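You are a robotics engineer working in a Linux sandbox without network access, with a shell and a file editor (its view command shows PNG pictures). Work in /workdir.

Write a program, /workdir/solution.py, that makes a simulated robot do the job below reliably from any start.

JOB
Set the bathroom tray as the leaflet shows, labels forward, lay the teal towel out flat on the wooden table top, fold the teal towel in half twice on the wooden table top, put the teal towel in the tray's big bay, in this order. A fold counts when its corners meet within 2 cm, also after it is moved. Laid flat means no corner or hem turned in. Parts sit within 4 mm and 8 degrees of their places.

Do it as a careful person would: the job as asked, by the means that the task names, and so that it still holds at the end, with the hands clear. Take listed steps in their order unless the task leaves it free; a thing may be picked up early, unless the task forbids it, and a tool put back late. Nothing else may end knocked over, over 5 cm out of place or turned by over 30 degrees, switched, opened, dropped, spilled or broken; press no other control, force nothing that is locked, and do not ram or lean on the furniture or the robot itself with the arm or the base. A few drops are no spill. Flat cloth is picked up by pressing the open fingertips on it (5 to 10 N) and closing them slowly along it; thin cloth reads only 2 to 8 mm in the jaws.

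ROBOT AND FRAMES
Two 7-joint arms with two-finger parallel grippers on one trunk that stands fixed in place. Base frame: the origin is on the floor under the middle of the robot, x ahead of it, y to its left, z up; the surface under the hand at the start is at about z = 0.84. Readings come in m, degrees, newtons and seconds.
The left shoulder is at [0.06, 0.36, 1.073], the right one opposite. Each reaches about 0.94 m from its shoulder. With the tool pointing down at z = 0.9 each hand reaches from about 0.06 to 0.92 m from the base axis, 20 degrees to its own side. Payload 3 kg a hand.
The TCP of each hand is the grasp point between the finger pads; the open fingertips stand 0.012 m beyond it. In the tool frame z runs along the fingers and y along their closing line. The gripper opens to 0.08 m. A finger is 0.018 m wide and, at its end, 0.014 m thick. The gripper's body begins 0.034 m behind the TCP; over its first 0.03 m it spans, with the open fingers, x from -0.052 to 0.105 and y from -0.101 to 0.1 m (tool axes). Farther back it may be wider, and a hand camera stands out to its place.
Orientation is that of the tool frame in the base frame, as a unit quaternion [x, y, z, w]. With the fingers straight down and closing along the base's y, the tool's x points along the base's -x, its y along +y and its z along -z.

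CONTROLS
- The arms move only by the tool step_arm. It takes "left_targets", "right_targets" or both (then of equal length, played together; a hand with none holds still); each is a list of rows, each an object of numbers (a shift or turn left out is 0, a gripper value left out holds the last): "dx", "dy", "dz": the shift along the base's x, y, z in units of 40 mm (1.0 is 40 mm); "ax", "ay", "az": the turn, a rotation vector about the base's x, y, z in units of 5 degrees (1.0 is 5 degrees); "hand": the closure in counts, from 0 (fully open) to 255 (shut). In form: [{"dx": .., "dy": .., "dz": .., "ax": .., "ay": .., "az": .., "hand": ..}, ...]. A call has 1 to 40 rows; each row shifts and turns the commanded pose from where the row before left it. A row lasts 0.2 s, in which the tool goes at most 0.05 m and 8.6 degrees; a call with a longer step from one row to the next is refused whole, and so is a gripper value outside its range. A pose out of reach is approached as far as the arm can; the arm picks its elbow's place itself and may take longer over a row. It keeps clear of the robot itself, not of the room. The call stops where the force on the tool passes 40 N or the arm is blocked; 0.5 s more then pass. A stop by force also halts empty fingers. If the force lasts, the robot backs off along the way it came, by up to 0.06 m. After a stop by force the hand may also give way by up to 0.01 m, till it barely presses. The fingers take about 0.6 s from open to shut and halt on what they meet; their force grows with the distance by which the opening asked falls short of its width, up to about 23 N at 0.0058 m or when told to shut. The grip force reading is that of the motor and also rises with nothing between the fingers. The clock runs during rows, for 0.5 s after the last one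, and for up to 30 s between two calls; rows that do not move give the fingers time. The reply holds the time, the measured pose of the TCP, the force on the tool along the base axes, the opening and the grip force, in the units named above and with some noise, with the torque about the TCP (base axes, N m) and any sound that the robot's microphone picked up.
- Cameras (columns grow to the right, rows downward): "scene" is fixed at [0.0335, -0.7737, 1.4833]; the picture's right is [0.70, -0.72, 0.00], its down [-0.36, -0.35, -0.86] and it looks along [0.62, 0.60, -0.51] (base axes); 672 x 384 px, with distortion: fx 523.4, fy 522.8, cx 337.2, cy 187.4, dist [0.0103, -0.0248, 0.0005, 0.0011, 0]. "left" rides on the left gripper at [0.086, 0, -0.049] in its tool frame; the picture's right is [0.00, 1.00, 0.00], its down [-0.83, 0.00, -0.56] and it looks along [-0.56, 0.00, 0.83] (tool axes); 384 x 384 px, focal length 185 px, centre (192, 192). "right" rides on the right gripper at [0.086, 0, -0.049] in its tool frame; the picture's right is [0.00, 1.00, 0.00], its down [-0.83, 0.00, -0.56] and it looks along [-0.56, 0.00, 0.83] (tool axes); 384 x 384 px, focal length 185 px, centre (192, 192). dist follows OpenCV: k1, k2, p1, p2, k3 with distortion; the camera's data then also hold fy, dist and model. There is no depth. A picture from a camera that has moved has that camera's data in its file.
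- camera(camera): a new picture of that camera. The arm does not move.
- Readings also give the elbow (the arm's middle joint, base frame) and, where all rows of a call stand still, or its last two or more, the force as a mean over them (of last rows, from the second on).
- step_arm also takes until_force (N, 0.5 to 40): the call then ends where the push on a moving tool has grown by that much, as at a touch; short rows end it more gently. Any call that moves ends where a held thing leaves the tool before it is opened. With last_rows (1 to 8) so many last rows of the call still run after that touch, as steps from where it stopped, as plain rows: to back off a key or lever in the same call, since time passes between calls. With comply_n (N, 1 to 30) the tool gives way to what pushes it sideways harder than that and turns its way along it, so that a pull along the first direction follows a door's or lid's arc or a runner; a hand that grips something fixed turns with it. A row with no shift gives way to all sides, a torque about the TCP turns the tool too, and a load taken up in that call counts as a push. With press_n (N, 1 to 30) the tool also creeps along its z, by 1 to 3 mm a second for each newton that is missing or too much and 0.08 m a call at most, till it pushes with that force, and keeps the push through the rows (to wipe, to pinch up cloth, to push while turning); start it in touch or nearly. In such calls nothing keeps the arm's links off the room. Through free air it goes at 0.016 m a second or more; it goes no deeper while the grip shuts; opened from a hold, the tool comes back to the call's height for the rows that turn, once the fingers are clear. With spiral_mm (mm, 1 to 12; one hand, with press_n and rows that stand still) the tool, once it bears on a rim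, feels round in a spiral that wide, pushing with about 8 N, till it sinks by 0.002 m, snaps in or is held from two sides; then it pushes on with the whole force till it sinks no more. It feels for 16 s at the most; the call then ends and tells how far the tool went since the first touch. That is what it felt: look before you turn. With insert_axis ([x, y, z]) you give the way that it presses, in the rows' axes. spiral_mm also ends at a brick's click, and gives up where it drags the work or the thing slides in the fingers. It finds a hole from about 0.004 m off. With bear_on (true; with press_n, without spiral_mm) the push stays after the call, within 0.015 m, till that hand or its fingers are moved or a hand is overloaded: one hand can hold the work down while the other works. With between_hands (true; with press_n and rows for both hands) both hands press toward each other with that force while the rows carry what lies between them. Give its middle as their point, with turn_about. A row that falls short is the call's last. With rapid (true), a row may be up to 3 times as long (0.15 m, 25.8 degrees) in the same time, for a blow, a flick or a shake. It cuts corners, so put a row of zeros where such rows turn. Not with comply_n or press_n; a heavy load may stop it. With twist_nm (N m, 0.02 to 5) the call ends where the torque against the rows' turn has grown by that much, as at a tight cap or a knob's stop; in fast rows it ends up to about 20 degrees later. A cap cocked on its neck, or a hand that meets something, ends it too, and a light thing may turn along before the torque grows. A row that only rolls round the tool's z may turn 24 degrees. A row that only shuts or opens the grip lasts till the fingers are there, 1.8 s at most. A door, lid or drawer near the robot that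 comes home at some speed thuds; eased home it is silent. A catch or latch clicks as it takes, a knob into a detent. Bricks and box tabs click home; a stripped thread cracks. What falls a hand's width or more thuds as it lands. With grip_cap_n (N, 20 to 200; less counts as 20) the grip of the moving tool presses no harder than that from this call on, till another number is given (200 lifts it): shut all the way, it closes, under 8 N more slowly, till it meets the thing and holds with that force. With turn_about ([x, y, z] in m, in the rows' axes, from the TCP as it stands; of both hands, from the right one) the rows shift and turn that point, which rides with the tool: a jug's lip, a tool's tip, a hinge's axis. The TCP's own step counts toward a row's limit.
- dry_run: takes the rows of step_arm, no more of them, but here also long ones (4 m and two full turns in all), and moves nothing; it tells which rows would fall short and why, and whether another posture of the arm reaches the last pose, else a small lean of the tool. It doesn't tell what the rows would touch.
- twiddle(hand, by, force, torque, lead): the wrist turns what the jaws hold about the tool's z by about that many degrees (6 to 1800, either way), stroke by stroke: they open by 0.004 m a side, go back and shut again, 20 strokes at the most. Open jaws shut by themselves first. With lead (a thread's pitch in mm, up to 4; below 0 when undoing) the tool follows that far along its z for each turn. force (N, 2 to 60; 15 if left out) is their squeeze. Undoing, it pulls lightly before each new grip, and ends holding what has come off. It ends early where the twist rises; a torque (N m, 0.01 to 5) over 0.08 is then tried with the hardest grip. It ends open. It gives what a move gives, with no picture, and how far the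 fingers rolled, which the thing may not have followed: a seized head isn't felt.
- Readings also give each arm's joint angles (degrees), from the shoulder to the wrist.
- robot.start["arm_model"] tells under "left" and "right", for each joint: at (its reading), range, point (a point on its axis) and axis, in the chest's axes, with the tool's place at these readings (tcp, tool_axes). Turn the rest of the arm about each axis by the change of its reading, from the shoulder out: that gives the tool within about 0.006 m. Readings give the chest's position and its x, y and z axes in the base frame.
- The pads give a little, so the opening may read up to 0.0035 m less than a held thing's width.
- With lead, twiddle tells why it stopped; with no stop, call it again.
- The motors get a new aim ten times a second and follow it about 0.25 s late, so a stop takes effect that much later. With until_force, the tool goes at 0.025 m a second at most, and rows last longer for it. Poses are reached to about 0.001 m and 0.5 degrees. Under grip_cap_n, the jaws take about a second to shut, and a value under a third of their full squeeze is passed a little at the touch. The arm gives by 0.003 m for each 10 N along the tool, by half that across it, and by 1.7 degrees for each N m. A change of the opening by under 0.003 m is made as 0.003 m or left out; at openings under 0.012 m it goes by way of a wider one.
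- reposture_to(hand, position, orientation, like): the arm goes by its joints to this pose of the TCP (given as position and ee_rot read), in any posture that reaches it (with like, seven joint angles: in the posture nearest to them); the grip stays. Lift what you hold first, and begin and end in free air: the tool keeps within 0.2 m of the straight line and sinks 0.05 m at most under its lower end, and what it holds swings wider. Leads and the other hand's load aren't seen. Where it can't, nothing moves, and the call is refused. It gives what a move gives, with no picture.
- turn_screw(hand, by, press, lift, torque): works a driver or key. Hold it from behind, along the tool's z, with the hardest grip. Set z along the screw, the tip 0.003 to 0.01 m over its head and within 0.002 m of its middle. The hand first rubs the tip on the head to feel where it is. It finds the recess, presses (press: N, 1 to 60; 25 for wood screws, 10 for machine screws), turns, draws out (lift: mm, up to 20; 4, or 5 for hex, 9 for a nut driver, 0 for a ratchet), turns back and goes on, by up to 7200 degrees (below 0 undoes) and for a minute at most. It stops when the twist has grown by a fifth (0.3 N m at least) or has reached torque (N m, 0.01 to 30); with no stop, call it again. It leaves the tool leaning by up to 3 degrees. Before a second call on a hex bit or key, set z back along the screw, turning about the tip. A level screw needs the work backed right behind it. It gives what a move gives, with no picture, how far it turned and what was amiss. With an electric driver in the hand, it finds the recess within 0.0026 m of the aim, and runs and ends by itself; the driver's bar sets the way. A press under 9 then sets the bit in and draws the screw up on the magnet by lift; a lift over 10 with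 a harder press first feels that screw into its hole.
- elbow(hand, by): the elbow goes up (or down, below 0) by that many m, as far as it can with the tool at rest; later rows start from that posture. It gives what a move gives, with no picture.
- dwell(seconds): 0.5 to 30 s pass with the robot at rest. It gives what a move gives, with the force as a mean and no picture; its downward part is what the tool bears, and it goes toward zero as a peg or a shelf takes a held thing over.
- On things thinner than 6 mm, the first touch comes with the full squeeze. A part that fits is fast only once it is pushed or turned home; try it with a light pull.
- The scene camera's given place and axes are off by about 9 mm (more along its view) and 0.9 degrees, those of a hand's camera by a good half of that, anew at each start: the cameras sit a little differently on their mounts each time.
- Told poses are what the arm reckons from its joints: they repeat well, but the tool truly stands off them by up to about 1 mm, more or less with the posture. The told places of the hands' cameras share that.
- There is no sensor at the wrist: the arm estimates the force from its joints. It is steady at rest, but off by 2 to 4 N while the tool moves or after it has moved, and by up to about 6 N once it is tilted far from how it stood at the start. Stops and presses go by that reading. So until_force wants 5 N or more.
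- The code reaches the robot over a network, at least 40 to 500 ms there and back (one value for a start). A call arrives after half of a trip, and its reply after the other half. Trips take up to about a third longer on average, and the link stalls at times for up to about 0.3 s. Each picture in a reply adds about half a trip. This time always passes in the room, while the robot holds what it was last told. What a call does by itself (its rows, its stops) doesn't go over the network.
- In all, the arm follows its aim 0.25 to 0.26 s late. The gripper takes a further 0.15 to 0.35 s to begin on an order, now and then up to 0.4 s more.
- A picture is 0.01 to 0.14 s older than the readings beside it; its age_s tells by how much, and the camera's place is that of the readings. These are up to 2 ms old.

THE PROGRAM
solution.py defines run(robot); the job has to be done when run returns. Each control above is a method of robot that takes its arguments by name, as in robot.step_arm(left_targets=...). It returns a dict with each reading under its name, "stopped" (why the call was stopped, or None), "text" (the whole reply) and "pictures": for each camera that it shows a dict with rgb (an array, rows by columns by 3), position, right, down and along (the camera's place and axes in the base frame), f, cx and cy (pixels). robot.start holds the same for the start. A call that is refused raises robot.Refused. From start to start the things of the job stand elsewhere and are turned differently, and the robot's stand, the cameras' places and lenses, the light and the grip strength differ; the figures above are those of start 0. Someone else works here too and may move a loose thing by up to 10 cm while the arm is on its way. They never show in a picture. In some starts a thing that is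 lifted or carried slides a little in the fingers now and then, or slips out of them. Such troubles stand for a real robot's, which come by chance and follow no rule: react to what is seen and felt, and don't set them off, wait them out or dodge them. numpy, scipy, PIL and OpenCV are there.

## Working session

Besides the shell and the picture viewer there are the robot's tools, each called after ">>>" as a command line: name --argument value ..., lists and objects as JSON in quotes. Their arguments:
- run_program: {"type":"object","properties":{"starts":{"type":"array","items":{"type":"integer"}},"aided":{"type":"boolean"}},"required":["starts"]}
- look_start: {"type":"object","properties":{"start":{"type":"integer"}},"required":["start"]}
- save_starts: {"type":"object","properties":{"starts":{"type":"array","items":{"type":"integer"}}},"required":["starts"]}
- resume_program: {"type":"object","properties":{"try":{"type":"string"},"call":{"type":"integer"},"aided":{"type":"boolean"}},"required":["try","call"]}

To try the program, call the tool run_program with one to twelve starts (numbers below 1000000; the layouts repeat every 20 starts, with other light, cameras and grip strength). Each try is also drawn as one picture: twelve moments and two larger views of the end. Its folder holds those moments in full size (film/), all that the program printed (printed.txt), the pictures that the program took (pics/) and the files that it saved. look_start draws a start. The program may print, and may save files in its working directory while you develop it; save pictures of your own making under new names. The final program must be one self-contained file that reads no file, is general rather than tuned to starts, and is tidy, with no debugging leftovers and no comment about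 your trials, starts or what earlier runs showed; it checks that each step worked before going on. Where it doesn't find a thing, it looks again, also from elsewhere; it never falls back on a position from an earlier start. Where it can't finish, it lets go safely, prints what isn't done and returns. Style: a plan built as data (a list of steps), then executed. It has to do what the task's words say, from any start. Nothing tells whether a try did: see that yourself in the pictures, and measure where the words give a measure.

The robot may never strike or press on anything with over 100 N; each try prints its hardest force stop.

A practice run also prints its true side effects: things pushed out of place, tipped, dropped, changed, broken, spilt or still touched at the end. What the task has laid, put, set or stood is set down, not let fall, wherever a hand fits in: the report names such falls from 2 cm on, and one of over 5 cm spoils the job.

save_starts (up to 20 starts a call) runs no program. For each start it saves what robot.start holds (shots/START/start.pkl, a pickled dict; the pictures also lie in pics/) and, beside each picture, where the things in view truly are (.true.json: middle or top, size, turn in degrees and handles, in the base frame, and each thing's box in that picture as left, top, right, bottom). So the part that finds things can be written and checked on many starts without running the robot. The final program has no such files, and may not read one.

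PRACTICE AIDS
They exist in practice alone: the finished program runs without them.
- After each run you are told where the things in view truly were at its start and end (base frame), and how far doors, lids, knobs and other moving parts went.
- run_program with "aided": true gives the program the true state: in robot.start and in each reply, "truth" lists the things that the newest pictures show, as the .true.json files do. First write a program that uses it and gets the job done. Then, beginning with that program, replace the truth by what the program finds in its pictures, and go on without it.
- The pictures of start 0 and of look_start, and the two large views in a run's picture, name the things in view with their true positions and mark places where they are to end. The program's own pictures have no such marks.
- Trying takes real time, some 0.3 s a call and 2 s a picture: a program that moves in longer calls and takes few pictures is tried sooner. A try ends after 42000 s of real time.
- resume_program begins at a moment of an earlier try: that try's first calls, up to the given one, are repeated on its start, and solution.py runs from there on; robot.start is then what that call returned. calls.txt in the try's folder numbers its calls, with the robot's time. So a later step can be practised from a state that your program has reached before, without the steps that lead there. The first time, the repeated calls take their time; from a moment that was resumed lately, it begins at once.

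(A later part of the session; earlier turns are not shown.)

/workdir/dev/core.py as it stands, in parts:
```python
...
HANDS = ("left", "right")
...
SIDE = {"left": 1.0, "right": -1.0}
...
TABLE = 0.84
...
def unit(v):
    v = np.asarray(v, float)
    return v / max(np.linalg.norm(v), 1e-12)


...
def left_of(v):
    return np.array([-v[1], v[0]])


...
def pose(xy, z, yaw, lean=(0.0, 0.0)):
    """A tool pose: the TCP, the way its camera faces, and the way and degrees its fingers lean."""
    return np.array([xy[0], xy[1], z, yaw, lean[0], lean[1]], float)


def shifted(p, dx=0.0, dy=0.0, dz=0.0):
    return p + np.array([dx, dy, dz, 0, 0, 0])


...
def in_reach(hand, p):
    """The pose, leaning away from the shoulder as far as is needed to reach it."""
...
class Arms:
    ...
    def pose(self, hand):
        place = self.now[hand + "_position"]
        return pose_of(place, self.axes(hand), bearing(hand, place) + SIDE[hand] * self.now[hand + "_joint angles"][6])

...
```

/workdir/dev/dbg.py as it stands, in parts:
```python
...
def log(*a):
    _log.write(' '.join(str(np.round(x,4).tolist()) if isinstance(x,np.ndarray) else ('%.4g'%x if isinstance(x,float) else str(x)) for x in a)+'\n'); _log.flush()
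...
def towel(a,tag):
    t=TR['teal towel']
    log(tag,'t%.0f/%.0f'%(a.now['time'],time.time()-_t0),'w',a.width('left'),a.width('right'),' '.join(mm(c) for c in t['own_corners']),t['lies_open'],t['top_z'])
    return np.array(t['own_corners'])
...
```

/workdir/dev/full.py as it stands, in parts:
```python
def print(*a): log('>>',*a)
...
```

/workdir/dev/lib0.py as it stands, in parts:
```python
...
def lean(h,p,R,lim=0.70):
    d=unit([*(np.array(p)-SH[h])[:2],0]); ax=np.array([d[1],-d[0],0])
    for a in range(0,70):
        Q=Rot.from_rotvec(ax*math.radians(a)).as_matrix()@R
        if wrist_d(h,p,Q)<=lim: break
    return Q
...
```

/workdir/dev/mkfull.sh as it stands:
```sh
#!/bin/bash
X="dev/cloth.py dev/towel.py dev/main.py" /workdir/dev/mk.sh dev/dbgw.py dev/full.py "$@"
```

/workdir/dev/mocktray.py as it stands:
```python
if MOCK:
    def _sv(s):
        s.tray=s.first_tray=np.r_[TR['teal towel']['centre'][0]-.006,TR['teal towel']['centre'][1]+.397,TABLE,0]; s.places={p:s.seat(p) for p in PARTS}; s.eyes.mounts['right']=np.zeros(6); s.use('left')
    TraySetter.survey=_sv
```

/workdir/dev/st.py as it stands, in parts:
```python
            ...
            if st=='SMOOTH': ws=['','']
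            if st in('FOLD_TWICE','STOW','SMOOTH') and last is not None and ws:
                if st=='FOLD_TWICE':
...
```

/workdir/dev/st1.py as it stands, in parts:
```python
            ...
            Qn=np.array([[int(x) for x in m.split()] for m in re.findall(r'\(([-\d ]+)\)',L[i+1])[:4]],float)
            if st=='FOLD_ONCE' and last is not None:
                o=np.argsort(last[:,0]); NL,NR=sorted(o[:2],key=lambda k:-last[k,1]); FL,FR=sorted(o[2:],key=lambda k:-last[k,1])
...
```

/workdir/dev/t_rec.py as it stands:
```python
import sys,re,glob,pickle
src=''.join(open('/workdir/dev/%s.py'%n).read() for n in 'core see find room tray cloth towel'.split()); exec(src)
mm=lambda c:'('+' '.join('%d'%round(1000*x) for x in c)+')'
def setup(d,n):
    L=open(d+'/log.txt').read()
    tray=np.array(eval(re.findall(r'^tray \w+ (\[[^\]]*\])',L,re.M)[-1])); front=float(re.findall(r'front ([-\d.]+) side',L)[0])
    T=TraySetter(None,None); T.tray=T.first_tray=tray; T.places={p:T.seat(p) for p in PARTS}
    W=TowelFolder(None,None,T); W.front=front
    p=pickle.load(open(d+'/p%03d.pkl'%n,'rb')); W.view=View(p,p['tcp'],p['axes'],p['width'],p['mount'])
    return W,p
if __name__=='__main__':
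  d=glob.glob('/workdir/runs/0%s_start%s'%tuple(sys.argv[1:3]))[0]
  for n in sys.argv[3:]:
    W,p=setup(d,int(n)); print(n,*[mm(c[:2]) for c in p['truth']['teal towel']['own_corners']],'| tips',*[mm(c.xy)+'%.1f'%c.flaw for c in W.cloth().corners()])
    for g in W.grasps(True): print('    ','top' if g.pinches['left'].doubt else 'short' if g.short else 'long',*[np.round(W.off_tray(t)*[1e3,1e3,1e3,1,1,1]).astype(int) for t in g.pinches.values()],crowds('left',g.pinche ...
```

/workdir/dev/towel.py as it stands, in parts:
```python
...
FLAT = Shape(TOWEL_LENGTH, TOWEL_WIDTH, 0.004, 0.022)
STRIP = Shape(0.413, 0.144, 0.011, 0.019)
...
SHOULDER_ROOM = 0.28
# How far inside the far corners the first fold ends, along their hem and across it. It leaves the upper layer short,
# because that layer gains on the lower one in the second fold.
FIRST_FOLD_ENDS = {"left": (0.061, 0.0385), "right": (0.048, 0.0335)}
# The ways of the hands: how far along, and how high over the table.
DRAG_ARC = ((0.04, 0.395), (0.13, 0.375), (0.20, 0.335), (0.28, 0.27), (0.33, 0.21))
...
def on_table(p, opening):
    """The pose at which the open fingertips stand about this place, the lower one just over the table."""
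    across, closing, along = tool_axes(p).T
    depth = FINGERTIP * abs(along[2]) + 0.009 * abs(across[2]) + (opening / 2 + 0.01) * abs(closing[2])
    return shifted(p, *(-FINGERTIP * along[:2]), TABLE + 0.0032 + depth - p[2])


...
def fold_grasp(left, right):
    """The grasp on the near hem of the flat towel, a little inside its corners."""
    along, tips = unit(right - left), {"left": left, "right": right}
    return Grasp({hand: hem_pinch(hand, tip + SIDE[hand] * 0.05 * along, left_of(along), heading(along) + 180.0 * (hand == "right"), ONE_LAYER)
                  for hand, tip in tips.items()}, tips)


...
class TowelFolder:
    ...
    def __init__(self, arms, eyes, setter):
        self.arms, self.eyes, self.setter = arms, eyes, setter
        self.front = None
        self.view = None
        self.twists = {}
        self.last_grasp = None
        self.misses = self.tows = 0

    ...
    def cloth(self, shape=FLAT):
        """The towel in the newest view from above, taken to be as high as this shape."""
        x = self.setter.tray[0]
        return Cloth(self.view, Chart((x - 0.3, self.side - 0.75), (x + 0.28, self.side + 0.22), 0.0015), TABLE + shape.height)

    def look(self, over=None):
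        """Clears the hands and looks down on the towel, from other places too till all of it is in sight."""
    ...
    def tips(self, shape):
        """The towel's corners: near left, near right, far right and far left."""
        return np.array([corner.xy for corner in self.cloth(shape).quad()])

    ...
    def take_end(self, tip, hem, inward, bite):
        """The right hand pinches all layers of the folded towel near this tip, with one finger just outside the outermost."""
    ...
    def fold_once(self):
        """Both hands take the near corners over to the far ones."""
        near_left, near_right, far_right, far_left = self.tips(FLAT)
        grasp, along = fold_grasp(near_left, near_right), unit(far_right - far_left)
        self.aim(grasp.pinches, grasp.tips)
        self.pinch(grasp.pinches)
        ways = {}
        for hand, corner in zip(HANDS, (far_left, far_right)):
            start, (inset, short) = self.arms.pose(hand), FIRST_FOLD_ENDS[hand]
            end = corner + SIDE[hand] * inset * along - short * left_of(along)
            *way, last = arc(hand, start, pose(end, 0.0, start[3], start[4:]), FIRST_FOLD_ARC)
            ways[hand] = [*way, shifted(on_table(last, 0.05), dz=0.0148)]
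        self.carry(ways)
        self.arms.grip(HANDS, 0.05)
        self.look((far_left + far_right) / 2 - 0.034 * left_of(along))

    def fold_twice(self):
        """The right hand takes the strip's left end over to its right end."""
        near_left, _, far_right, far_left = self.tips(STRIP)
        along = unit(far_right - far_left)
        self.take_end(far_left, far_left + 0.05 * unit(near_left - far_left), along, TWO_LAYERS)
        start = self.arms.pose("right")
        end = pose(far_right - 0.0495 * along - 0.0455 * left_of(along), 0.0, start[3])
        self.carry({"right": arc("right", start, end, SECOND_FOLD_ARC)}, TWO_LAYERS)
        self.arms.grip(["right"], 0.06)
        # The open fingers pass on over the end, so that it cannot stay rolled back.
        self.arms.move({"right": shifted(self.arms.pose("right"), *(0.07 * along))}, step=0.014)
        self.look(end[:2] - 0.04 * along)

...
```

```bash
cd /workdir; cat > dev/t_strip.py <<'EOF'
import sys,re,glob,pickle
exec(open('/workdir/dev/t_rec.py').read().split("if __name__")[0])
rows=[]
for d in sorted(sum([glob.glob('/workdir/runs/0%s_start*'%a) for a in sys.argv[1:]],[])):
    L=open(d+'/log.txt').read().split('\n'); st=None; prev=None; seq=[]
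    for l in L:
        if l.strip().isupper() and l[0]!=' ' and len(l.split())==1: st=l.strip()
        m=re.match(r' p(\d+) look',l)
        if m: seq.append((st,int(m.group(1)))); st=None
    for (s0,n0),(s1,n1),(s2,n2) in zip(seq,seq[1:],seq[2:]):
        if s1=='FOLD_ONCE' and s2=='FOLD_TWICE':
            try:
                W0,p0=setup(d,n0); W,p=setup(d,n1); W2,p2=setup(d,n2)
            except Exception as e: print(d,e); continue
            C0=np.array(p0['truth']['teal towel']['own_corners']); C=np.array(p['truth']['teal towel']['own_corners']); C2=np.array(p2['truth']['teal towel']['own_corners'])
            o=np.argsort(C0[:,0]); NL,NR=sorted(o[:2],key=lambda k:-C0[k,1]); FL,FR=sorted(o[2:],key=lambda k:-C0[k,1])
            c=W.cloth(STRIP); nl,nr,fr,fl=W.tips(STRIP); al=unit(fr-fl); lf=left_of(al); B=np.c_[al,lf]
            f0=W0.tips(FLAT)
            rel=(c.outline-fr)@B
            e1=rel[(rel[:,1]>-.04)][:,0].max(); e2=rel[(rel[:,1]>-.07)][:,0].max(); v1=rel[(rel[:,0]>-.06)][:,1].max()
            T=(C[FR,:2]-fr)@B; U=(C[NR,:2]-fr)@B; F=(f0[2]-fr)@B
            res=(C2[[NR,NL,FL],:2]-C2[FR,:2])@B
            rows.append([*T,*U,e1,e2,v1,*F,*res[:,0],*res[:,1],*((C2[FL,:2]-fr)@B),*((C[FL,:2]-fl)@B),*((C[NL,:2]-fl)@B)])
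            print(d[-13:].replace('_start',':'),'bot',mm(T),'up',mm(U),'ext',mm([e1,e2,v1]),'flat',mm(F),'| FL',mm((C[FL,:2]-fl)@B),'NL',mm((C[NL,:2]-fl)@B),'| landed FL',mm((C2[FL,:2]-fr)@B),'NL',mm((C2[NL,:2]-fr)@B))
R=np.array(rows)*1e3
for n,x in (('bot u - tip',R[:,0]),('bot u - e1',R[:,0]-R[:,4]),('bot u - e2',R[:,0]-R[:,5]),('bot u - flat',R[:,0]-R[:,7]),('bot v',R[:,1]),('bot v - v1',R[:,1]-R[:,6]),('bot v - flat',R[:,1]-R[:,8])): print(n,'%.1f +- %.1f'%(x.mean(),x.std()))
EOF
python3 dev/t_strip.py 57 60 62
```

```text
057:1001 bot (4 -13) up (-2 -2) ext (0 0 -1) flat (2 -10) | FL (-4 -4) NL (4 -2) | landed FL (-14 -3) NL (1 -3)
057:1004 bot (5 -1) up (-1 3) ext (0 0 0) flat (3 -6) | FL (-6 0) NL (2 1) | landed FL (-14 2) NL (1 0)
057:1007 bot (4 -11) up (-6 0) ext (2 3 0) flat (4 -11) | FL (-4 -2) NL (13 1) | landed FL (-11 -3) NL (-11 0)
057:1010 bot (9 -10) up (-1 0) ext (0 0 -1) flat (3 -9) | FL (-3 -5) NL (7 1) | landed FL (-15 -2) NL (-4 -2)
057:1013 bot (7 -9) up (-4 -1) ext (3 5 -1) flat (2 -12) | FL (-5 -3) NL (4 -1) | landed FL (-9 -3) NL (5 -4)
057:1019 bot (4 -13) up (-2 -1) ext (5 7 0) flat (6 -13) | FL (-6 -4) NL (1 -1) | landed FL (-15 -4) NL (-4 -3)
057:1040 bot (0 -6) up (-2 0) ext (0 0 0) flat (-2 -8) | FL (-4 2) NL (12 2) | landed FL (-16 4) NL (-9 4)
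057:1045 bot (4 -10) up (2 -1) ext (2 3 0) flat (2 -11) | FL (-4 -5) NL (8 -1) | landed FL (-15 -7) NL (-1 -5)
057:1049 bot (1 -7) up (-2 0) ext (0 0 0) flat (-1 -9) | FL (-6 1) NL (5 1) | landed FL (-16 2) NL (-2 0)
057:1051 bot (0 -7) up (0 2) ext (1 1 0) flat (-1 -7) | FL (-4 -2) NL (3 -1) | landed FL (-15 0) NL (-2 -1)
057:1054 bot (6 -8) up (2 2) ext (0 0 0) flat (1 -8) | FL (-3 1) NL (5 1) | landed FL (-15 2) NL (2 0)
060:1060 bot (3 -6) up (1 1) ext (1 1 0) flat (1 -4) | FL (-7 -1) NL (6 1) | landed FL (-5 -5) NL (9 -7)
060:1061 bot (0 -4) up (-1 0) ext (1 1 -1) flat (-1 -7) | FL (-6 -7) NL (5 -1) | landed FL (-7 -12) NL (7 -9)
060:1062 bot (4 -1) up (2 1) ext (2 2 -1) flat (1 -3) | FL (-6 -4) NL (6 1) | landed FL (-7 -7) NL (7 -6)
060:1063 bot (1 -2) up (0 0) ext (1 1 -1) flat (0 -4) | FL (-5 -3) NL (7 1) | landed FL (-9 -6) NL (4 -5)
060:1065 bot (4 -1) up (4 3) ext (1 1 0) flat (1 -2) | FL (-7 4) NL (4 3) | landed FL (-4 2) NL (10 -5)
060:1067 bot (4 -3) up (1 -1) ext (1 1 1) flat (4 -3) | FL (-4 2) NL (17 4) | landed FL (-4 -10) NL (-5 -1)
060:1068 bot (7 -5) up (2 1) ext (0 1 -1) flat (0 -4) | FL (-2 -1) NL (8 1) | landed FL (-10 -8) NL (3 -6)
060:1069 bot (3 -6) up (2 -2) ext (2 3 0) flat (2 -3) | FL (-7 -7) NL (3 -1) | landed FL (-8 -13) NL (4 -10)
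060:1070 bot (2 -5) up (1 1) ext (0 0 0) flat (0 -3) | FL (-4 -3) NL (6 0) | landed FL (-7 -8) NL (5 -7)
060:1076 bot (3 1) up (4 1) ext (1 1 1) flat (1 -1) | FL (-4 -4) NL (10 3) | landed FL (-5 -8) NL (3 -5)
060:1096 bot (3 -2) up (2 1) ext (1 1 1) flat (1 -4) | FL (-3 -4) NL (9 1) | landed FL (-10 -2) NL (3 -6)
062:1081 bot (-2 -7) up (-2 -1) ext (1 1 -1) flat (1 -6) | FL (-7 -7) NL (3 -2) | landed FL (-12 -5) NL (1 -3)
062:1086 bot (5 -7) up (1 -2) ext (1 2 -1) flat (1 -7) | FL (-4 -2) NL (4 -1) | landed FL (-8 -1) NL (7 -1)
062:1087 bot (8 -8) up (2 -3) ext (0 1 -1) flat (3 -7) | FL (-1 -1) NL (14 4) | landed FL (-11 1) NL (-6 4)
062:1088 bot (3 -2) up (-1 3) ext (0 0 0) flat (-1 -1) | FL (-4 -2) NL (12 6) | landed FL (-12 2) NL (2 5)
062:1091 bot (4 -2) up (2 0) ext (2 2 -1) flat (4 -3) | FL (-3 -2) NL (8 -1) | landed FL (-14 1) NL (0 -1)
062:1093 bot (8 -7) up (2 0) ext (1 1 -1) flat (1 -5) | FL (-2 -3) NL (10 0) | landed FL (-14 0) NL (0 -1)
062:1094 bot (6 -6) up (1 1) ext (0 2 -1) flat (3 -6) | FL (-4 -3) NL (7 1) | landed FL (-14 -1) NL (-1 0)
062:1097 bot (-7 5) up (0 -7) ext (0 0 4) flat (-10 7) | FL (-4 -5) NL (8 0) | landed FL (-13 -3) NL (-1 0)
062:1098 bot (-4 -2) up (-1 1) ext (1 1 0) flat (-3 -3) | FL (-7 -5) NL (6 0) | landed FL (-11 -1) NL (1 1)
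062:1114 bot (6 -5) up (0 2) ext (0 0 -1) flat (0 -3) | FL (-6 -3) NL (6 1) | landed FL (-13 1) NL (-4 4)
062:1116 bot (4 0) up (2 1) ext (2 2 -1) flat (2 -3) | FL (-5 -1) NL (10 3) | landed FL (-14 4) NL (-2 5)
bot u - tip 3.3 +- 3.3
bot u - e1 2.3 +- 3.4
bot u - e2 2.0 +- 3.3
bot u - flat 2.5 +- 2.3
bot v -5.1 +- 3.9
bot v - v1 -5.0 +- 3.5
bot v - flat 0.3 +- 1.8
```

```bash
cd /workdir; cat > dev/t_f1.py <<'EOF'
import sys,re,glob,pickle
exec(open('/workdir/dev/t_rec.py').read().split("if __name__")[0])
rows=[]
for d in sorted(sum([glob.glob('/workdir/runs/0%s_start*'%a) for a in sys.argv[1:]],[])):
    L=open(d+'/log.txt').read().split('\n'); st=None; prev=None; seq=[]; ws=[]
    for l in L:
        if l.strip().isupper() and l[0]!=' ' and len(l.split())==1: st=l.strip(); ws=[]
        if l.startswith('  held'): ws.append([1e3*float(x) for x in l.split()[1:3] if x[0]=='0'])
        m=re.match(r' p(\d+) look',l)
        if m: seq.append((st,int(m.group(1)),ws)); st=None; ws=[]
    for (s0,n0,_),(s1,n1,ws) in zip(seq,seq[1:]):
        if s1=='FOLD_ONCE':
            W0,p0=setup(d,n0); W,p=setup(d,n1)
            C0=np.array(p0['truth']['teal towel']['own_corners']); C=np.array(p['truth']['teal towel']['own_corners'])
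            o=np.argsort(C0[:,0]); NL,NR=sorted(o[:2],key=lambda k:-C0[k,1]); FL,FR=sorted(o[2:],key=lambda k:-C0[k,1])
            nl,nr,fr,fl=W0.tips(FLAT); al=unit(fr-fl); B=np.c_[al,left_of(al)]; mid=(fr+fl)/2; h=np.linalg.norm(fr-fl)/2
            r=lambda k,ref:(C[k,:2]-ref)@B
            e=in_reach('left',pose(fl+.061*al-.0385*left_of(al),TABLE+.03,-90))
            rows.append([*r(FL,fl),*r(FL,mid-.205*al),*r(FR,fr),*r(FR,mid+.205*al),*r(NL,fl),*r(NR,fr)])
            print(d[-13:].replace('_start',':'),'far %d near %d'%(2e3*h,1e3*np.linalg.norm(nl-nr)),'FL',mm(r(FL,fl)),'NL',mm(r(NL,fl)),'FR',mm(r(FR,fr)),'NR',mm(r(NR,fr)),'lean %d %d'%tuple(e[4:]@B),np.round(ws[0],1),np.round(ws[-1],1),'z',mm(C[[NL,NR],2]-.84))
R=np.array(rows)*1e3
for k,n in enumerate('FLu FLv FLu_mid FLv_mid FRu FRv FRu_mid FRv_mid NLu NLv NRu NRv'.split()): print(n,'%.1f +- %.1f'%(R[:,k].mean(),R[:,k].std()),end=' | ')
EOF
python3 dev/t_f1.py 57 60 62; grep -A12 FOLD_ONCE runs/062_start1107/log.txt | cut -c1-200 | head -16
```

```text
057:1001 far 415 near 409 FL (3 -2) NL (10 0) FR (2 -4) NR (-4 7) lean 0 0 [5.6 5.3] [5.6 5.3] z (13 17)
057:1004 far 412 near 406 FL (-1 0) NL (7 1) FR (2 5) NR (-5 9) lean 3 3 [4.5 6. ] [4.5 6. ] z (13 16)
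057:1007 far 406 near 415 FL (-6 -18) NL (11 -13) FR (0 0) NR (-10 10) lean 22 21 [6.6 6.3] [4.6 6.3] z (13 18)
057:1010 far 406 near 407 FL (1 -3) NL (11 3) FR (6 0) NR (-5 9) lean 0 0 [6.  5.6] [6.  5.6] z (11 18)
057:1013 far 406 near 406 FL (-2 -3) NL (7 0) FR (5 3) NR (-6 11) lean 0 0 [6.7 4.3] [4.3 4.3] z (12 21)
057:1019 far 411 near 411 FL (0 -2) NL (7 1) FR (-2 0) NR (-8 12) lean 0 0 [5.9 4.3] [5.9 4.3] z (13 16)
057:1040 far 408 near 410 FL (-1 0) NL (15 1) FR (2 2) NR (0 8) lean 0 0 [6.3 6.9] [6.6 7.2] z (16 12)
057:1045 far 409 near 408 FL (0 -3) NL (12 1) FR (2 1) NR (0 10) lean 0 0 [4.9 4.6] [4.6 4.6] z (13 13)
057:1049 far 408 near 407 FL (-1 1) NL (10 1) FR (3 2) NR (0 9) lean 3 3 [6.2 4.7] [6.2 4.7] z (12 19)
057:1051 far 413 near 408 FL (2 0) NL (9 1) FR (2 0) NR (2 9) lean 2 2 [5.7 6. ] [5.7 6. ] z (13 16)
057:1054 far 408 near 412 FL (1 0) NL (9 0) FR (5 0) NR (1 10) lean 0 0 [4.4 6.1] [4.4 6.1] z (14 13)
060:1060 far 407 near 408 FL (-3 -1) NL (10 1) FR (2 -2) NR (0 5) lean 0 0 [5.7 4.2] [5.7 4.2] z (12 16)
060:1061 far 410 near 408 FL (-2 -4) NL (9 2) FR (1 3) NR (0 7) lean 0 0 [4.3 6.1] [4.3 6.3] z (12 14)
060:1062 far 407 near 409 FL (-3 -4) NL (9 1) FR (2 2) NR (0 4) lean 0 0 [6.2 4.6] [6.2 4.6] z (12 14)
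060:1063 far 411 near 409 FL (-2 -1) NL (10 3) FR (0 2) NR (-1 4) lean 4 4 [6.3 5.7] [6.  5.7] z (14 15)
060:1065 far 404 near 405 FL (-2 3) NL (9 2) FR (3 1) NR (3 5) lean 0 0 [4.4 4.3] [4.6 4.3] z (13 17)
060:1067 far 408 near 415 FL (-6 -17) NL (15 -13) FR (0 -1) NR (-3 1) lean 20 18 [4.5 4.8] [4.3 4.8] z (12 18)
060:1068 far 405 near 410 FL (2 -1) NL (12 1) FR (8 0) NR (3 6) lean 0 0 [4.3 4.3] [4.3 4.3] z (13 15)
060:1069 far 411 near 409 FL (-2 -6) NL (8 0) FR (1 -3) NR (0 1) lean 4 5 [6.2 4.8] [4.8 4.8] z (13 16)
060:1070 far 412 near 409 FL (1 -2) NL (11 1) FR (2 -1) NR (1 5) lean 0 0 [4.3 4.3] [4.3 4.3] z (13 13)
060:1076 far 410 near 415 FL (-2 -19) NL (12 -11) FR (2 1) NR (3 1) lean 7 5 [5.9 4.2] [5.7 4.2] z (9 18)
060:1096 far 414 near 420 FL (1 -4) NL (13 1) FR (2 2) NR (1 5) lean 5 4 [4.4 4.4] [4.4 4.4] z (11 17)
062:1081 far 414 near 411 FL (0 -3) NL (10 2) FR (-2 0) NR (-2 6) lean 0 0 [6.1 6.1] [6.1 6.1] z (14 15)
062:1086 far 407 near 405 FL (1 -2) NL (9 -1) FR (4 0) NR (0 5) lean 0 0 [6.6 6.2] [4.4 6.2] z (13 19)
062:1087 far 406 near 414 FL (0 2) NL (15 7) FR (5 -1) NR (-1 4) lean 21 19 [6.5 6.1] [5.7 6.1] z (14 16)
062:1088 far 407 near 411 FL (-2 -4) NL (14 4) FR (4 -1) NR (0 4) lean 0 0 [4.4 4.1] [4.4 4.1] z (12 17)
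062:1091 far 411 near 409 FL (2 1) NL (13 2) FR (1 0) NR (-1 2) lean 3 3 [6.4 6. ] [6.2 6. ] z (14 21)
062:1093 far 408 near 409 FL (1 -3) NL (13 0) FR (6 -2) NR (0 5) lean 0 0 [6.5 5.9] [6.3 6.1] z (13 16)
062:1094 far 411 near 405 FL (0 -2) NL (11 2) FR (3 0) NR (-2 7) lean 0 0 [4.8 4.6] [4.8 4.4] z (13 14)
062:1097 far 408 near 407 FL (-1 -2) NL (11 2) FR (3 -2) NR (10 -14) lean 0 0 [4.6 7. ] [4.6 3.2] z (13 9)
062:1098 far 410 near 406 FL (-4 -3) NL (9 2) FR (-1 0) NR (2 3) lean 0 0 [6.7 6.1] [6.7 6.3] z (12 16)
062:1107 far 398 near 409 FL (-11 -2) NL (17 13) FR (1 4) NR (-1 7) lean 22 21 [6.2 6.2] [4.3 6.2] z (10 14)
062:1114 far 404 near 409 FL (-1 -2) NL (11 2) FR (5 -2) NR (-1 5) lean 0 0 [5.5 5.3] [5.5 5.3] z (12 15)
062:1116 far 404 near 412 FL (-4 0) NL (11 4) FR (2 3) NR (0 4) lean 4 2 [4.4 6.2] [4.3 6.1] z (13 16)
FLu -1.2 +- 2.7 | FLv -3.1 +- 5.0 | FLu_mid -0.7 +- 2.1 | FLv_mid -3.1 +- 5.0 | FRu 2.4 +- 2.2 | FRv 0.4 +- 1.9 | FRu_mid 1.9 +- 2.2 | FRv_mid 0.4 +- 1.9 | NLu 10.9 +- 2.4 | NLv 0.7 +- 4.8 | NRu -0.6 +- 3.4 | NRv 5.5 +- 4.3 | FOLD_ONCE
  p46 tip (-3 2) true(-2 0)
  p47 tip (0 -3) true(1 0)
  pinch [416, -269, 855, -91, 0, 0] [414, -584, 855, 89, 0, 0]
  held 0.0062 0.0062 g t378
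  held 0.0043 0.0062 g t382
 p48 look t388 (698 -629 854) (695 -631 843) (692 -221 843) (707 -249 850) 0.51
    quad (563 -219) (549 -633) (696 -628) (676 -228) sides (415 147 401 114) bow 26 area 579 True front 0.371 side -0.190
   RAISE ['_run_code:88', '<module>:74', 'run:2253', 'run:2129', 'execute:2113']
>> setback: fold the towel once: it did not come out right
   at [339, 500, 1181, -10, 0, 0] [702, -430, 1161, 0, -19, -1] 0.0799 0.0799
LET_GO
 p50 look t392 (698 -629 854) (695 -631 843) (692 -221 843) (707 -249 850) 0.51
```

```bash
cd /workdir; for f in runs/0{4,5,6}*_start*/log.txt; do awk -v f=$f '/^FOLD_ONCE/{s=1;w=""} s&&/^  held/{w=w" "$2"/"$3; if($2<0.004||$3<0.004)t=1} s&&/ look t/{if(t)print f,w,$0; s=0;t=0}' $f; done | cut -c6-200; echo; grep -c ^FOLD_ONCE runs/0{4,5,6}*_start*/log.txt | awk -F: '{s+=$2} END{print s}'; sed -n '/^LET_GO/,$p' runs/062_start1107/log.txt | cut -c1-150 | head -70
```

```text
046_start621/log.txt  0.0059/0.0059 0.0036/0.0059  p7 look t572 (596 -589 843) (595 -600 850) (617 -199 847) (614 -181 845) 0.51
054_start819/log.txt  0.0057/0.0037 0.006/0.0037  p53 look t468 (685 -484 843) (692 -485 849) (686 -78 852) (678 -68 847) 0.52
062_start1097/log.txt  0.0046/0.007 0.0046/0.0032  p50 look t414 (683 -494 849) (695 -487 843) (698 -75 843) (702 -87 853) 0.52

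76
LET_GO
 p50 look t392 (698 -629 854) (695 -631 843) (692 -221 843) (707 -249 850) 0.51
    quad (564 -219) (551 -633) (696 -628) (676 -228) sides (414 145 401 112) bow 27 area 579 True front 0.371 side -0.190
TAKE top (586 -251) (578 -606)
  straighten left [-21.9, -45.2, -3.2, 142.5, -2.7, 82.7, -33.7] [22.1, -56.2, -31.8, 140.7, -26.4, 91.2, -7.2]
  straighten right [-15.0, 36.8, 17.6, 51.0, -12.0, 124.1, -2.2] [-1.4, 35.9, -7.0, 51.4, -0.6, 123.3, -8.7]
  pinch [586, -251, 858, -92, 3, -4] [578, -606, 855, 88, 0, 0]
  held 0.0081 0.0024 g t410
HANG_AND_LAY
   NOTE ['stopped in row 3 (right hand): the held thing left the tool; the commanded pose is now the measured one'] w 0.0049 0
   RAISE ['hang_and_lay:1960', 'carry_hem:1870', 'carry:1846', 'move:176', 'play:193']
>> setback: lay the towel flat: stopped in row 3 (right hand): the held thing left the tool; the commanded pose is now the measured one
   at [567, -252, 943, -91, 2, -3] [563, -591, 943, 89, 0, 0] 0.0049 0
LET_GO
TRAIL
   NOTE ['left hand out of reach, approached as far as the arm can: row 9 (row 9: the arm is stretched; short by 0.017 m and 3.0 degrees)'] w 0.0046 0
 p52 look t426 (665 -516 853) (664 -516 843) (576 -276 843) (647 -265 844) 0.29
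    quad (579 -283) (523 -484) (662 -512) (734 -356) sides (209 142 171 171) bow 37 area 308 True front 0.371 side -0.190
TOW
  pinch [641, -481, 855, 90, 0, 0]
  held 0.0038 g t435
TRAIL
 p53 look t449 (541 -674 847) (481 -493 842) (536 -211 843) (560 -333 849) 0.42
    quad (454 -226) (447 -632) (541 -670) (537 -219) sides (406 101 451 84) bow 23 area 450 True front 0.371 side -0.190
TAKE top (478 -247) (460 -604)
  straighten right [-15.9, 37.6, 19.2, 50.1, -12.5, 125.0, -1.7] [-8.5, 36.5, 5.3, 50.3, -6.0, 124.3, -5.4]
  pinch [478, -247, 855, -91, 0, 0] [460, -604, 855, 89, 0, 0]
  held 0.0081 0.0065 g t466
HANG_AND_LAY
  held 0.0043 0.0043 g t470
  stretch False 0.3786
  held 0.0043 0.0043 g t478
 p55 look t493 (645 -679 843) (576 -634 843) (629 -248 843) (606 -322 843) 0.48
    quad (615 -232) (578 -632) (747 -662) (693 -240) sides (402 172 426 78) bow 26 area 549 True front 0.371 side -0.190
TAKE top (628 -264) (610 -609)
  straighten left [-0.3, -48.2, -18.3, 142.1, -14.0, 84.9, -21.6] [22.3, -56.3, -31.9, 140.8, -26.4, 91.1, -7.4]
  straighten right [-1.0, 35.7, -11.0, 52.3, 0.5, 105.0, -10.4] [-3.8, 35.4, -6.0, 52.5, -2.2, 104.9, -9.3]
  pinch [628, -264, 863, -95, 11, -13] [610, -609, 855, 85, 0, 0]
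  held 0.0043 0.0016 g t506
   RAISE ['pinch:1836', 'check_held:1841']
>> setback: lay the towel flat: the right hand does not hold the towel as it should
   at [631, -266, 860, -96, 12, -13] [610, -609, 858, 85, 1, 0] 0.0043 0.0016
LET_GO
 p58 look t516 (661 -681 843) (585 -639 843) (611 -248 843) (606 -323 843) 0.5
    quad (597 -239) (588 -636) (762 -646) (690 -240) sides (397 174 412 94) bow 31 area 564 True front 0.371 side -0.190
TAKE top (619 -264) (619 -613)
  straighten right [-5.9, 35.7, -2.4, 51.8, -3.9, 105.2, -8.5] [-5.9, 35.7, -2.4, 51.8, -3.9, 105.1, -8.5]
  pinch [619, -264, 862, -91, 10, -11] [619, -613, 855, 89, 0, 0]
  held 0.0051 0 g t538
   RAISE ['pinch:1836', 'check_held:1841']
>> setback: lay the towel flat: the right hand does not hold the towel as it should
   at [621, -266, 859, -92, 10, -11] [620, -614, 858, 88, 0, 0] 0.0051 0
LET_GO
 p61 look t548 (674 -681 843) (596 -643 843) (605 -251 843) (604 -325 843) 0.5
    quad (586 -238) (599 -640) (772 -641) (686 -243) sides (402 174 407 100) bow 32 area 566 True front 0.371 side -0.190
TAKE top (608 -268) (626 -615)
  pinch [608, -268, 861, -89, 9, -10] [626, -615, 855, 91, 0, 0]
  held 0.0078 0 g t564
   RAISE ['pinch:1836', 'check_held:1841']
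>> setback: lay the towel flat: the right hand does not hold the towel as it should
   at [609, -269, 858, -89, 9, -10] [628, -615, 858, 91, 1, 0] 0.0078 0
LET_GO
 p64 look t573 (688 -680 843) (607 -646 843) (591 -252 843) (599 -325 843) 0.51
    quad (573 -242) (610 -642) (784 -635) (677 -242) sides (401 175 406 104) bow 33 area 569 True front 0.371 side -0.190
  straighten left [23.0, -56.8, -32.2, 140.7, -26.9, 91.5, -6.9] [-26.1, -45.3, -0.1, 142.5, -0.5, 82.6, -36.1]
>> not done: lay the towel flat, fold the towel once, fold the towel again, put the towel in the bay
END real 3416
```

```bash
cd /workdir; cp -r dev dev_bak_1800; python3 - <<'EOF'
p='dev/towel.py'; s=open(p).read()
def rep(a,b):
    global s
    assert s.count(a)==1,a
    s=s.replace(a,b)
rep('''# How far inside the far corners the first fold ends, along their hem and across it. It leaves the upper layer short,
# because that layer gains on the lower one in the second fold.
FIRST_FOLD_ENDS = {"left": (0.061, 0.0385), "right": (0.048, 0.0335)}
''','''# How far from the middle of the far hem the first fold ends, along that hem and short of it. It leaves the upper layer
# a little gathered, because that layer gains on the lower one in the second fold.
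FIRST_FOLD_ENDS = {"left": (0.1435, 0.0385), "right": (0.1565, 0.0335)}
# How much farther a hand lays its corner for each degree that it has come to lean.
LEAN_THROW = 0.0003
''')
rep('''        self.last_grasp = None
        self.misses''','''        self.last_grasp = self.lowest_tip = None
        self.misses''')
rep('''        grasp, along = fold_grasp(near_left, near_right), unit(far_right - far_left)
''','''        grasp, along, middle = fold_grasp(near_left, near_right), unit(far_right - far_left), (far_left + far_right) / 2
''')
rep('''        for hand, corner in zip(HANDS, (far_left, far_right)):
            start, (inset, short) = self.arms.pose(hand), FIRST_FOLD_ENDS[hand]
            end = corner + SIDE[hand] * inset * along - short * left_of(along)
''','''        for hand, (aside, short) in FIRST_FOLD_ENDS.items():
            start, end = self.arms.pose(hand), middle - SIDE[hand] * aside * along - short * left_of(along)
''')
rep('''shifted(on_table(last, 0.05), dz=0.0148)]''','''shifted(on_table(last, 0.05), *(LEAN_THROW * (start - last)[4:]), 0.0148)]''')
rep('''        self.look((far_left + far_right) / 2 - 0.034 * left_of(along))
''','''        self.lowest_tip = far_right
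        self.look(middle - 0.034 * left_of(along))
''')
rep('''        along = unit(far_right - far_left)
        self.take_end(''','''        along = unit(far_right - far_left)
        # The upper layer hides the lower one's corner; unless the towel has moved, that is where it was before the first fold.
        if self.lowest_tip is not None and np.linalg.norm(self.lowest_tip - far_right) < 0.015:
            far_right = self.lowest_tip
        self.take_end(''')
rep('far_right - 0.0495 * along - 0.0455 * left_of(along)','far_right - 0.0472 * along - 0.0408 * left_of(along)')
open(p,'w').write(s)
EOF
dev/mkfull.sh dev/mocktray.py; python3 dev/mock.py 716 | tail -5; dev/mkfull.sh; cat dev/dbg.py; cat dev/tray.py | sed -n 1,300p
```

```text
2266 solution.py
mock ok, sim time 100
2262 solution.py

# ---- debugging only
import time, os, pickle, traceback
_log=open('log.txt','a'); _t0=time.time(); START=int(os.getcwd().split('start')[-1].split('_')[0])
def log(*a):
    _log.write(' '.join(str(np.round(x,4).tolist()) if isinstance(x,np.ndarray) else ('%.4g'%x if isinstance(x,float) else str(x)) for x in a)+'\n'); _log.flush()
STD=('position','ee_rot','ft_force','moment','width','gripper_force','joint angles','elbow','joints allow','chest','time','mean force','stops so far')
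_call=Arms.call; TR={}; NP=[0]
def _dcall(s,control,**k):
    r=_call(s,control,**k)
    for t in r.get('truth') or []: TR[t['name']]=t
    if control!='camera':
        n=[l[:210] for l in r['text'].split('\n') if l and not any(x in l.split(':')[0] for x in STD)]
        n=[l for l in n if 'changed by as much as was asked' not in l]
        if n: log('   NOTE',n,'w',r['left_width'],r['right_width'])
        for h in HANDS:
            q=r[h+'_joint angles']
            if h+'_targets' in k and (q[6]>116 or q[6]<-206): log('   JOINTS',h,q)
    return r
Arms.call=_dcall
def mm(c): return '('+' '.join('%d'%round(1000*x) for x in c)+')'
def towel(a,tag):
    t=TR['teal towel']
    log(tag,'t%.0f/%.0f'%(a.now['time'],time.time()-_t0),'w',a.width('left'),a.width('right'),' '.join(mm(c) for c in t['own_corners']),t['lies_open'],t['top_z'])
    return np.array(t['own_corners'])
def snap(a,tag,cam='scene'):
    p=a.call('camera',camera=cam)['pictures'][cam]; NP[0]+=1
    cv2.imwrite('s%02d_%s.png'%(NP[0],tag),p['rgb'][:,:,::-1]); return p
def guarded(f):
    def run(robot):
        for t in robot.start.get('truth') or []: TR[t['name']]=t
        a=Arms(robot)
        try: f(a)
        except Setback as e: log('SETBACK',e,[f.name+':%d'%f.lineno for f in traceback.extract_tb(e.__traceback__)][2:],a.pose('left'),a.pose('right')); snap(a,'fail')
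        except Exception:
            log(traceback.format_exc())
            if 'm_start' in os.getcwd(): raise
    return run


REST = {"left": pose((0.34, 0.50), 1.18, -10.0), "right": pose((0.34, -0.50), 1.18, 10.0)}
LOOK_DOWN = (-34.0, 0.0)
# From where each camera looks at the tray: the TCP's place in the tray's frame, its height and its yaw.
TRAY_VIEWS = {"left": (((-0.04, 0.0), 1.08, 0.0), ((0.0, 0.03), 1.10, -100.0), ((0.03, -0.06), 1.10, -185.0)),
              "right": (((-0.03, -0.05), 1.09, 10.0), ((0.02, -0.06), 1.10, 130.0), ((-0.05, 0.05), 1.04, 80.0))}
# The yaws and heights from which the left camera faces the two edges of a label that is turned forward.
LABEL_VIEWS = ((65.0, 1.0), (-60.0, 1.08))
CARRY_GAP = 0.013
ASKEW_DOUBT = 0.12
RIGHTING_PITCHES = (0, 20, -20, 45, -45, -60, 68)
# The places of a three-cornered lattice round a seat, the nearest first.
NUDGES = np.array(sorted((a * towards(0.0) + b * towards(60.0) for a in range(-3, 4) for b in range(-3, 4)), key=np.linalg.norm)[1:37])


class Eyes:
    """Takes pictures with the hands' cameras and keeps what is known of the errors of their mounts."""

    def __init__(self, arms):
        self.arms = arms
        self.mounts = {}

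    def look(self, hand):
        picture = self.arms.call("camera", camera=hand)["pictures"][hand]
        return View(picture, self.arms.now[hand + "_position"], self.arms.axes(hand), self.arms.width(hand),
                    self.mounts.get(hand, np.zeros(6)))


@dataclass
class Hold:
    """A pose in which a hand holds a part, with the room that it takes and the loose parts that are in its way."""
    pose: np.ndarray
    sweep: np.ndarray
    blockers: list
    cost: float

    @property
    def burden(self):
        return self.cost + 3.0 * len(self.blockers)


@dataclass
class Transfer:
    """How a hand takes a part at one place and sets it down at another."""
    hand: str
    part: Part
    goal: np.ndarray
    take: Hold
    put: Hold
    cost: float
    slides: bool = False

    @property
    def blockers(self):
        return [part for part in PARTS if part in self.take.blockers + self.put.blockers]


def backed(p, distance=None):
    """The pose, drawn back along the fingers; by default till they are clear of what they held."""
    if distance is None:
        distance = 0.04 if np.linalg.norm(p[4:]) > 10.0 else 0.075
    return shifted(p, *(-tool_axes(p)[:, 2] * distance))


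def leaned_with(hand, p, place):
    """The pose of a hand that holds an upright part, when the part lies askew at this place instead."""
    turn = leaning(place[4:])
    return pose_of(place[:3] + turn @ (p[:3] - place[:3]), turn @ tool_axes(p), easy_yaw(hand, place, p[3]))


def part_block(part, place):
    if is_askew(place):
        frame = np.r_[place[:3], heading(place[4:])]
        corners = local(np.vstack(part.solids(place)), frame)
        low, size = corners.min(0), np.ptp(corners, axis=0)
        return block((*placed(np.array([low + size * (0.5, 0.5, 0.0)]), frame)[0], frame[3]), size, 0.005)
    return block(place, part.size, 0.005 if part.kind == "bar" else part.size[0] / 2)


class TraySetter:
    """Finds the tray and the parts, and sets each part into its seat."""

    def __init__(self, arms, eyes):
        self.arms, self.eyes = arms, eyes
        self.tray = self.first_tray = None
        self.places = {}
        self.unsure = set()
        self.busy = "right"
        self.way_back = []
        self.checked = False

    # What is where

    def on_tray(self, place):
        return np.r_[placed(np.array([place[:3]], float), self.tray)[0], place[3] + self.tray[3]]

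    def seat(self, part):
        return self.on_tray(part.seat)

    def is_on_strip(self, place):
        return local(place[:3], self.tray)[0, 1] > 0.06

    def ground(self, xy):
        return TABLE + TRAY_FLOOR * (depth_inside(TRAY_OUTLINE, local(np.r_[xy[:2], 0.0], self.tray)[0]) > 0.0)

    def floor_under(self, part, xy):
        return self.seat(part)[2] if np.linalg.norm(xy[:2] - self.seat(part)[:2]) < 0.012 else self.ground(xy)

    def knows_all(self):
        return len(self.places) == len(PARTS)

    def is_seated(self, part, closely=False):
        """Whether the part sits as the job asks; or closely, with room left for errors of sight."""
        if is_askew(self.places[part]):
            return False
        error = self.places[part] - self.seat(part)
        turn = {"bottle": wrap(error[3]), "bar": wrap(error[3], 180.0)}.get(part.kind, 0.0)
        if closely:
            return np.linalg.norm(error[:3]) < (0.003 if part is SOAP else 0.0045) and abs(turn) <= 4.5
        return np.linalg.norm(error[:3]) < 0.0055 and abs(turn) <= 7.0

    def blocks(self, without=(), tray=True):
        if self.tray is None:
            return []
        blocks = [block((*placed(np.array([at]), self.first_tray)[0], self.first_tray[3]), size, rounding)
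                  for at, size, rounding in KEEP_OUT]
        blocks += [block(self.on_tray((*at, 0.0)), size) for at, size in TRAY_BLOCKS if tray]
        return blocks + [part_block(part, place) for part, place in self.places.items() if part not in without]

    def hidden(self, views, part, place=None):
        """For each view, the pixels of the other parts that may hide this one or be taken for it."""
        def matters(view, other, there):
            if place is None or other.colour == part.colour:
                return True
            nearer = np.linalg.norm((there - view.origin[[0, 1, 2, 2]])[:2]) < np.linalg.norm(place[:2] - view.origin[:2])
            return there[2] > place[2] + 0.002 or nearer and there[2] + other.height > place[2] + 0.4 * part.height + 0.015

        return [view.mask(*(corners for other, there in self.places.items() if other is not part and matters(view, other, there)
                            for corners in other.solids(there))) for view in views]

    def fits(self, views, part, places, window):
        """For each rough place: the part's likeness there, the sharpness of its edges, its fitted place and what hides it."""
        for place in places:
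            place = np.r_[place[:2], self.floor_under(part, place), place[3]]
            hidden = self.hidden(views, part, place)
            place, sharpness = fit_part(views, part, place, hidden, window)
            yield likeness(views, part, place, hidden), sharpness, place, hidden

    def adopt(self, views, part, fits, turn=None):
        """Takes the best fit for the part's place, if it is good enough. A label that is not seen keeps the given turn."""
        fits = [fit for fit in fits if fit[0] > 0.4 and fit[0] + fit[1] > 1.35]
        if not fits:
            return False
        place, hidden = max(fits, key=lambda fit: fit[0] + fit[1])[2:]
        if is_askew(place) and part.kind != "bar":
            place[3] = heading(place[4:])
        elif part.kind == "bottle":
            facing, seen = label_heading(views, part, place, hidden)
            place[3] = facing if seen or turn is None else turn
            for hole in map(self.seat, (ORANGE, GREEN, PINK)):
                if np.linalg.norm(place[:2] - hole[:2]) < 0.008:
                    place[:2] = hole[:2]
        self.places[part] = place
        return True

    def locate(self, views, part, near, window=0.003):
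        """Looks for the part within a window round this place; tells whether it was found."""
        return self.adopt(views, part, self.fits(views, part, [near], window), near[3])

    def search(self, views, part, last):
        """Looks for the part all over and where it last was, and askew too if it may have fallen; tells whether it was found."""
        chart, hidden = Chart(self.tray[:2] + (-0.19, -0.42), self.tray[:2] + (0.26, 0.135), 0.002), self.hidden(views, part)
        fits = list(self.fits(views, part, spot_part(views, part, chart, TABLE + 0.003, hidden), 0.012))
        if last is not None:
            fits += self.fits(views, part, [last], 0.003)
        if last is not None or all(like < 0.6 for like, *_ in fits):
            for place in spot_askew(views, part, chart, hidden):
                place, sharpness = fit_askew(views, part, place, hidden)
                if np.linalg.norm(place[4:]) > 12.0 or place[2] - self.floor_under(part, place) > 0.012:
                    fits.append((likeness(views, part, place, hidden), sharpness - ASKEW_DOUBT, place, hidden))
        return self.adopt(views, part, fits)

    def confirm(self, hand, part):
        """Looks for the part at its known place, from where the hand is. A hand that leans far has no view of it, and goes by touch."""
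        lean = np.linalg.norm(self.arms.pose(hand)[4:])
        return lean > 30.0 or self.locate([self.eyes.look(hand)], part, self.places[part], 0.012 if lean < 15.0 else 0.003)

    # Moving about

    def use(self, hand):
        """Gets the other hand out of the way."""
        self.rest(other_than(hand))
        self.busy = hand

    def rest(self, hand):
        if self.arms.miss(hand, REST[hand])[0] > 0.01:
            self.go(hand, REST[hand], 0.08)
        self.arms.straighten(hand, ELBOW_UP)

    def park(self):
        for hand in (self.busy, other_than(self.busy)):
            self.rest(hand)

    def go(self, hand, goal, opening):
        way = route(hand, self.arms.pose(hand), goal, hand_points(max(opening, self.arms.width(hand))), self.blocks())
        if way is None:
            raise Setback(f"the {hand} hand has no free way")
        self.arms.travel({hand: way}, opening=opening, rest=1)
        self.arms.check(hand, goal)

    def view_tray(self, hand):
        """Pictures of the tray from several sides; they give its place and the error of this camera's mount."""
        self.use(hand)
        views, known = [], self.tray
        if hand == "left":
            for xy in ((0.50, 0.06), (0.50, -0.15), (0.50, 0.27)):
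                self.go(hand, in_reach(hand, pose(xy if self.tray is None else self.tray[:2] - (0.0, 0.05), 1.17, 0.0, LOOK_DOWN)), 0.08)
                views = [self.eyes.look(hand)]
                tray = spot_tray(views[0])
                if tray is not None:
                    break
            else:
                raise Setback("the tray was not found")
            self.tray = tray
            self.first_tray = tray if self.first_tray is None else self.first_tray
        for xy, z, yaw in TRAY_VIEWS[hand]:
            at = self.on_tray((*xy, 0.0, yaw))
            self.go(hand, in_reach(hand, pose(at, z, at[3])), 0.08)
            views.append(self.eyes.look(hand))
        if hand in self.eyes.mounts:
            tray = fit_tray(views, self.tray)[0]
            moved = np.linalg.norm((tray - known)[:2]) > 0.002 or abs(tray[3] - known[3]) > 0.8
            self.tray = tray if moved else known
            return views
        tray, mount, met = fit_tray(views, self.tray, np.zeros(6))
        if met < 0.6:
            raise Setback("the tray's holes were not made out")
        self.tray, self.eyes.mounts[hand] = tray, mount
        if np.linalg.norm(tray[:2] - self.first_tray[:2]) < 0.02:
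            self.first_tray = tray
        return views

    def survey(self):
        """Finds the tray and all the parts; those that stood on the tray are first sought where it has taken them."""
        before = self.tray
        views, known = self.view_tray("left"), self.places
        for place in known.values():
            on_tray = local(place[:3], before)[0]
            if depth_inside(TRAY_OUTLINE, on_tray) > 0.0:
                place[:4] = self.on_tray((*on_tray, place[3] - before[3]))
        covered = [part for part, top in ((DISH, SOAP), (MUG, COVER)) if top in known and self.is_seated(top)]
        self.places = {part: known[part] for part in covered}
        try:
            for part in PARTS:
                if part in known and part not in (*covered, *self.unsure) and self.locate(views, part, known[part]):
                    # A label on the strip has been read from nearer by; from here only a large turn tells.
                    if part.kind == "bottle" and self.is_on_strip(known[part]) and abs(wrap(self.places[part][3] - known[part][3])) < 9.0:
                        self.places[part][3] = known[part][3]
            for part in PARTS:
                if part not in self.places and not self.search(views, part, known.get(part)):
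                    raise Setback(f"the {part.name} was not found")
        finally:
            self.places = known | self.places
        self.unsure = {part for part, place in self.places.items() if is_askew(place)}

    # Planning

    def holds(self, hand, part, place, pitch, offsets, on_top=False):
        """The holds on the part at this place, by their yaw against its turn; on its top, the fingers are shut."""
        under = [other for other, there in self.places.items() if np.linalg.norm(there[:2] - place[:2]) < 0.01]
        loose = [other for other in self.places if other not in (part, *under) and not self.is_on_strip(self.places[other])]
        fixed = self.blocks((part, *loose, *under), tray=not self.is_on_strip(place) or pitch != 0 or is_askew(place))
        points, found = hand_points(0.0) if on_top else hand_points(part.held, part.opening), {}
        z = place[2] + (part.top + FINGERTIP if on_top else part.grip)
        for offset in offsets:
            yaw = easy_yaw(hand, place, place[3] + offset)
            p = pose(place[:2] - 0.004 * int(pitch / 41) * towards(yaw), z, yaw, pitch * towards(yaw))
            if is_askew(place):
                p = leaned_with(hand, p, place)
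            way = [p, (p + backed(p)) / 2, backed(p), shifted(p, dz=0.034)]
            if np.linalg.norm(p[4:]) > 72.0 or not all(reachable(hand, q) for q in way):
                continue
            sweep = np.vstack([q[:3] + points @ tool_axes(q).T for q in way])
            if sweep[:, 2].min() < self.ground(p) + 0.001:
                continue
            rooms = {other: clearance(sweep, [part_block(other, self.places[other])]) for other in loose}
            blockers = [other for other in loose if rooms[other] < 0.004]
            room = min([clearance(sweep, fixed)] + [rooms[other] for other in loose if other not in blockers])
            if room >= 0.003:
                bend, turn = wrist_angles(hand, p)
                strain = abs(turn + 45.0) / 400 + max(abs(turn + 45.0) - 135.0, 0.0) / 20 + max(24.0 - bend, 0.0) / 12
                lean = np.linalg.norm(p[4:]) / 60 + 4.0 * abs(tool_axes(p)[2, 1])
                found[offset] = Hold(p, sweep, blockers, 4e4 * max(0.012 - room, 0.0) ** 2 + strain + lean)
        return found

    def plan(self, part, goal, hands, pitches=(0,), any_turn=False):
        """The best transfer of the part to the goal, or None."""
        place, options = self.places[part], []
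        for (rank, hand), pitch in itertools.product(enumerate(hands), pitches):
```

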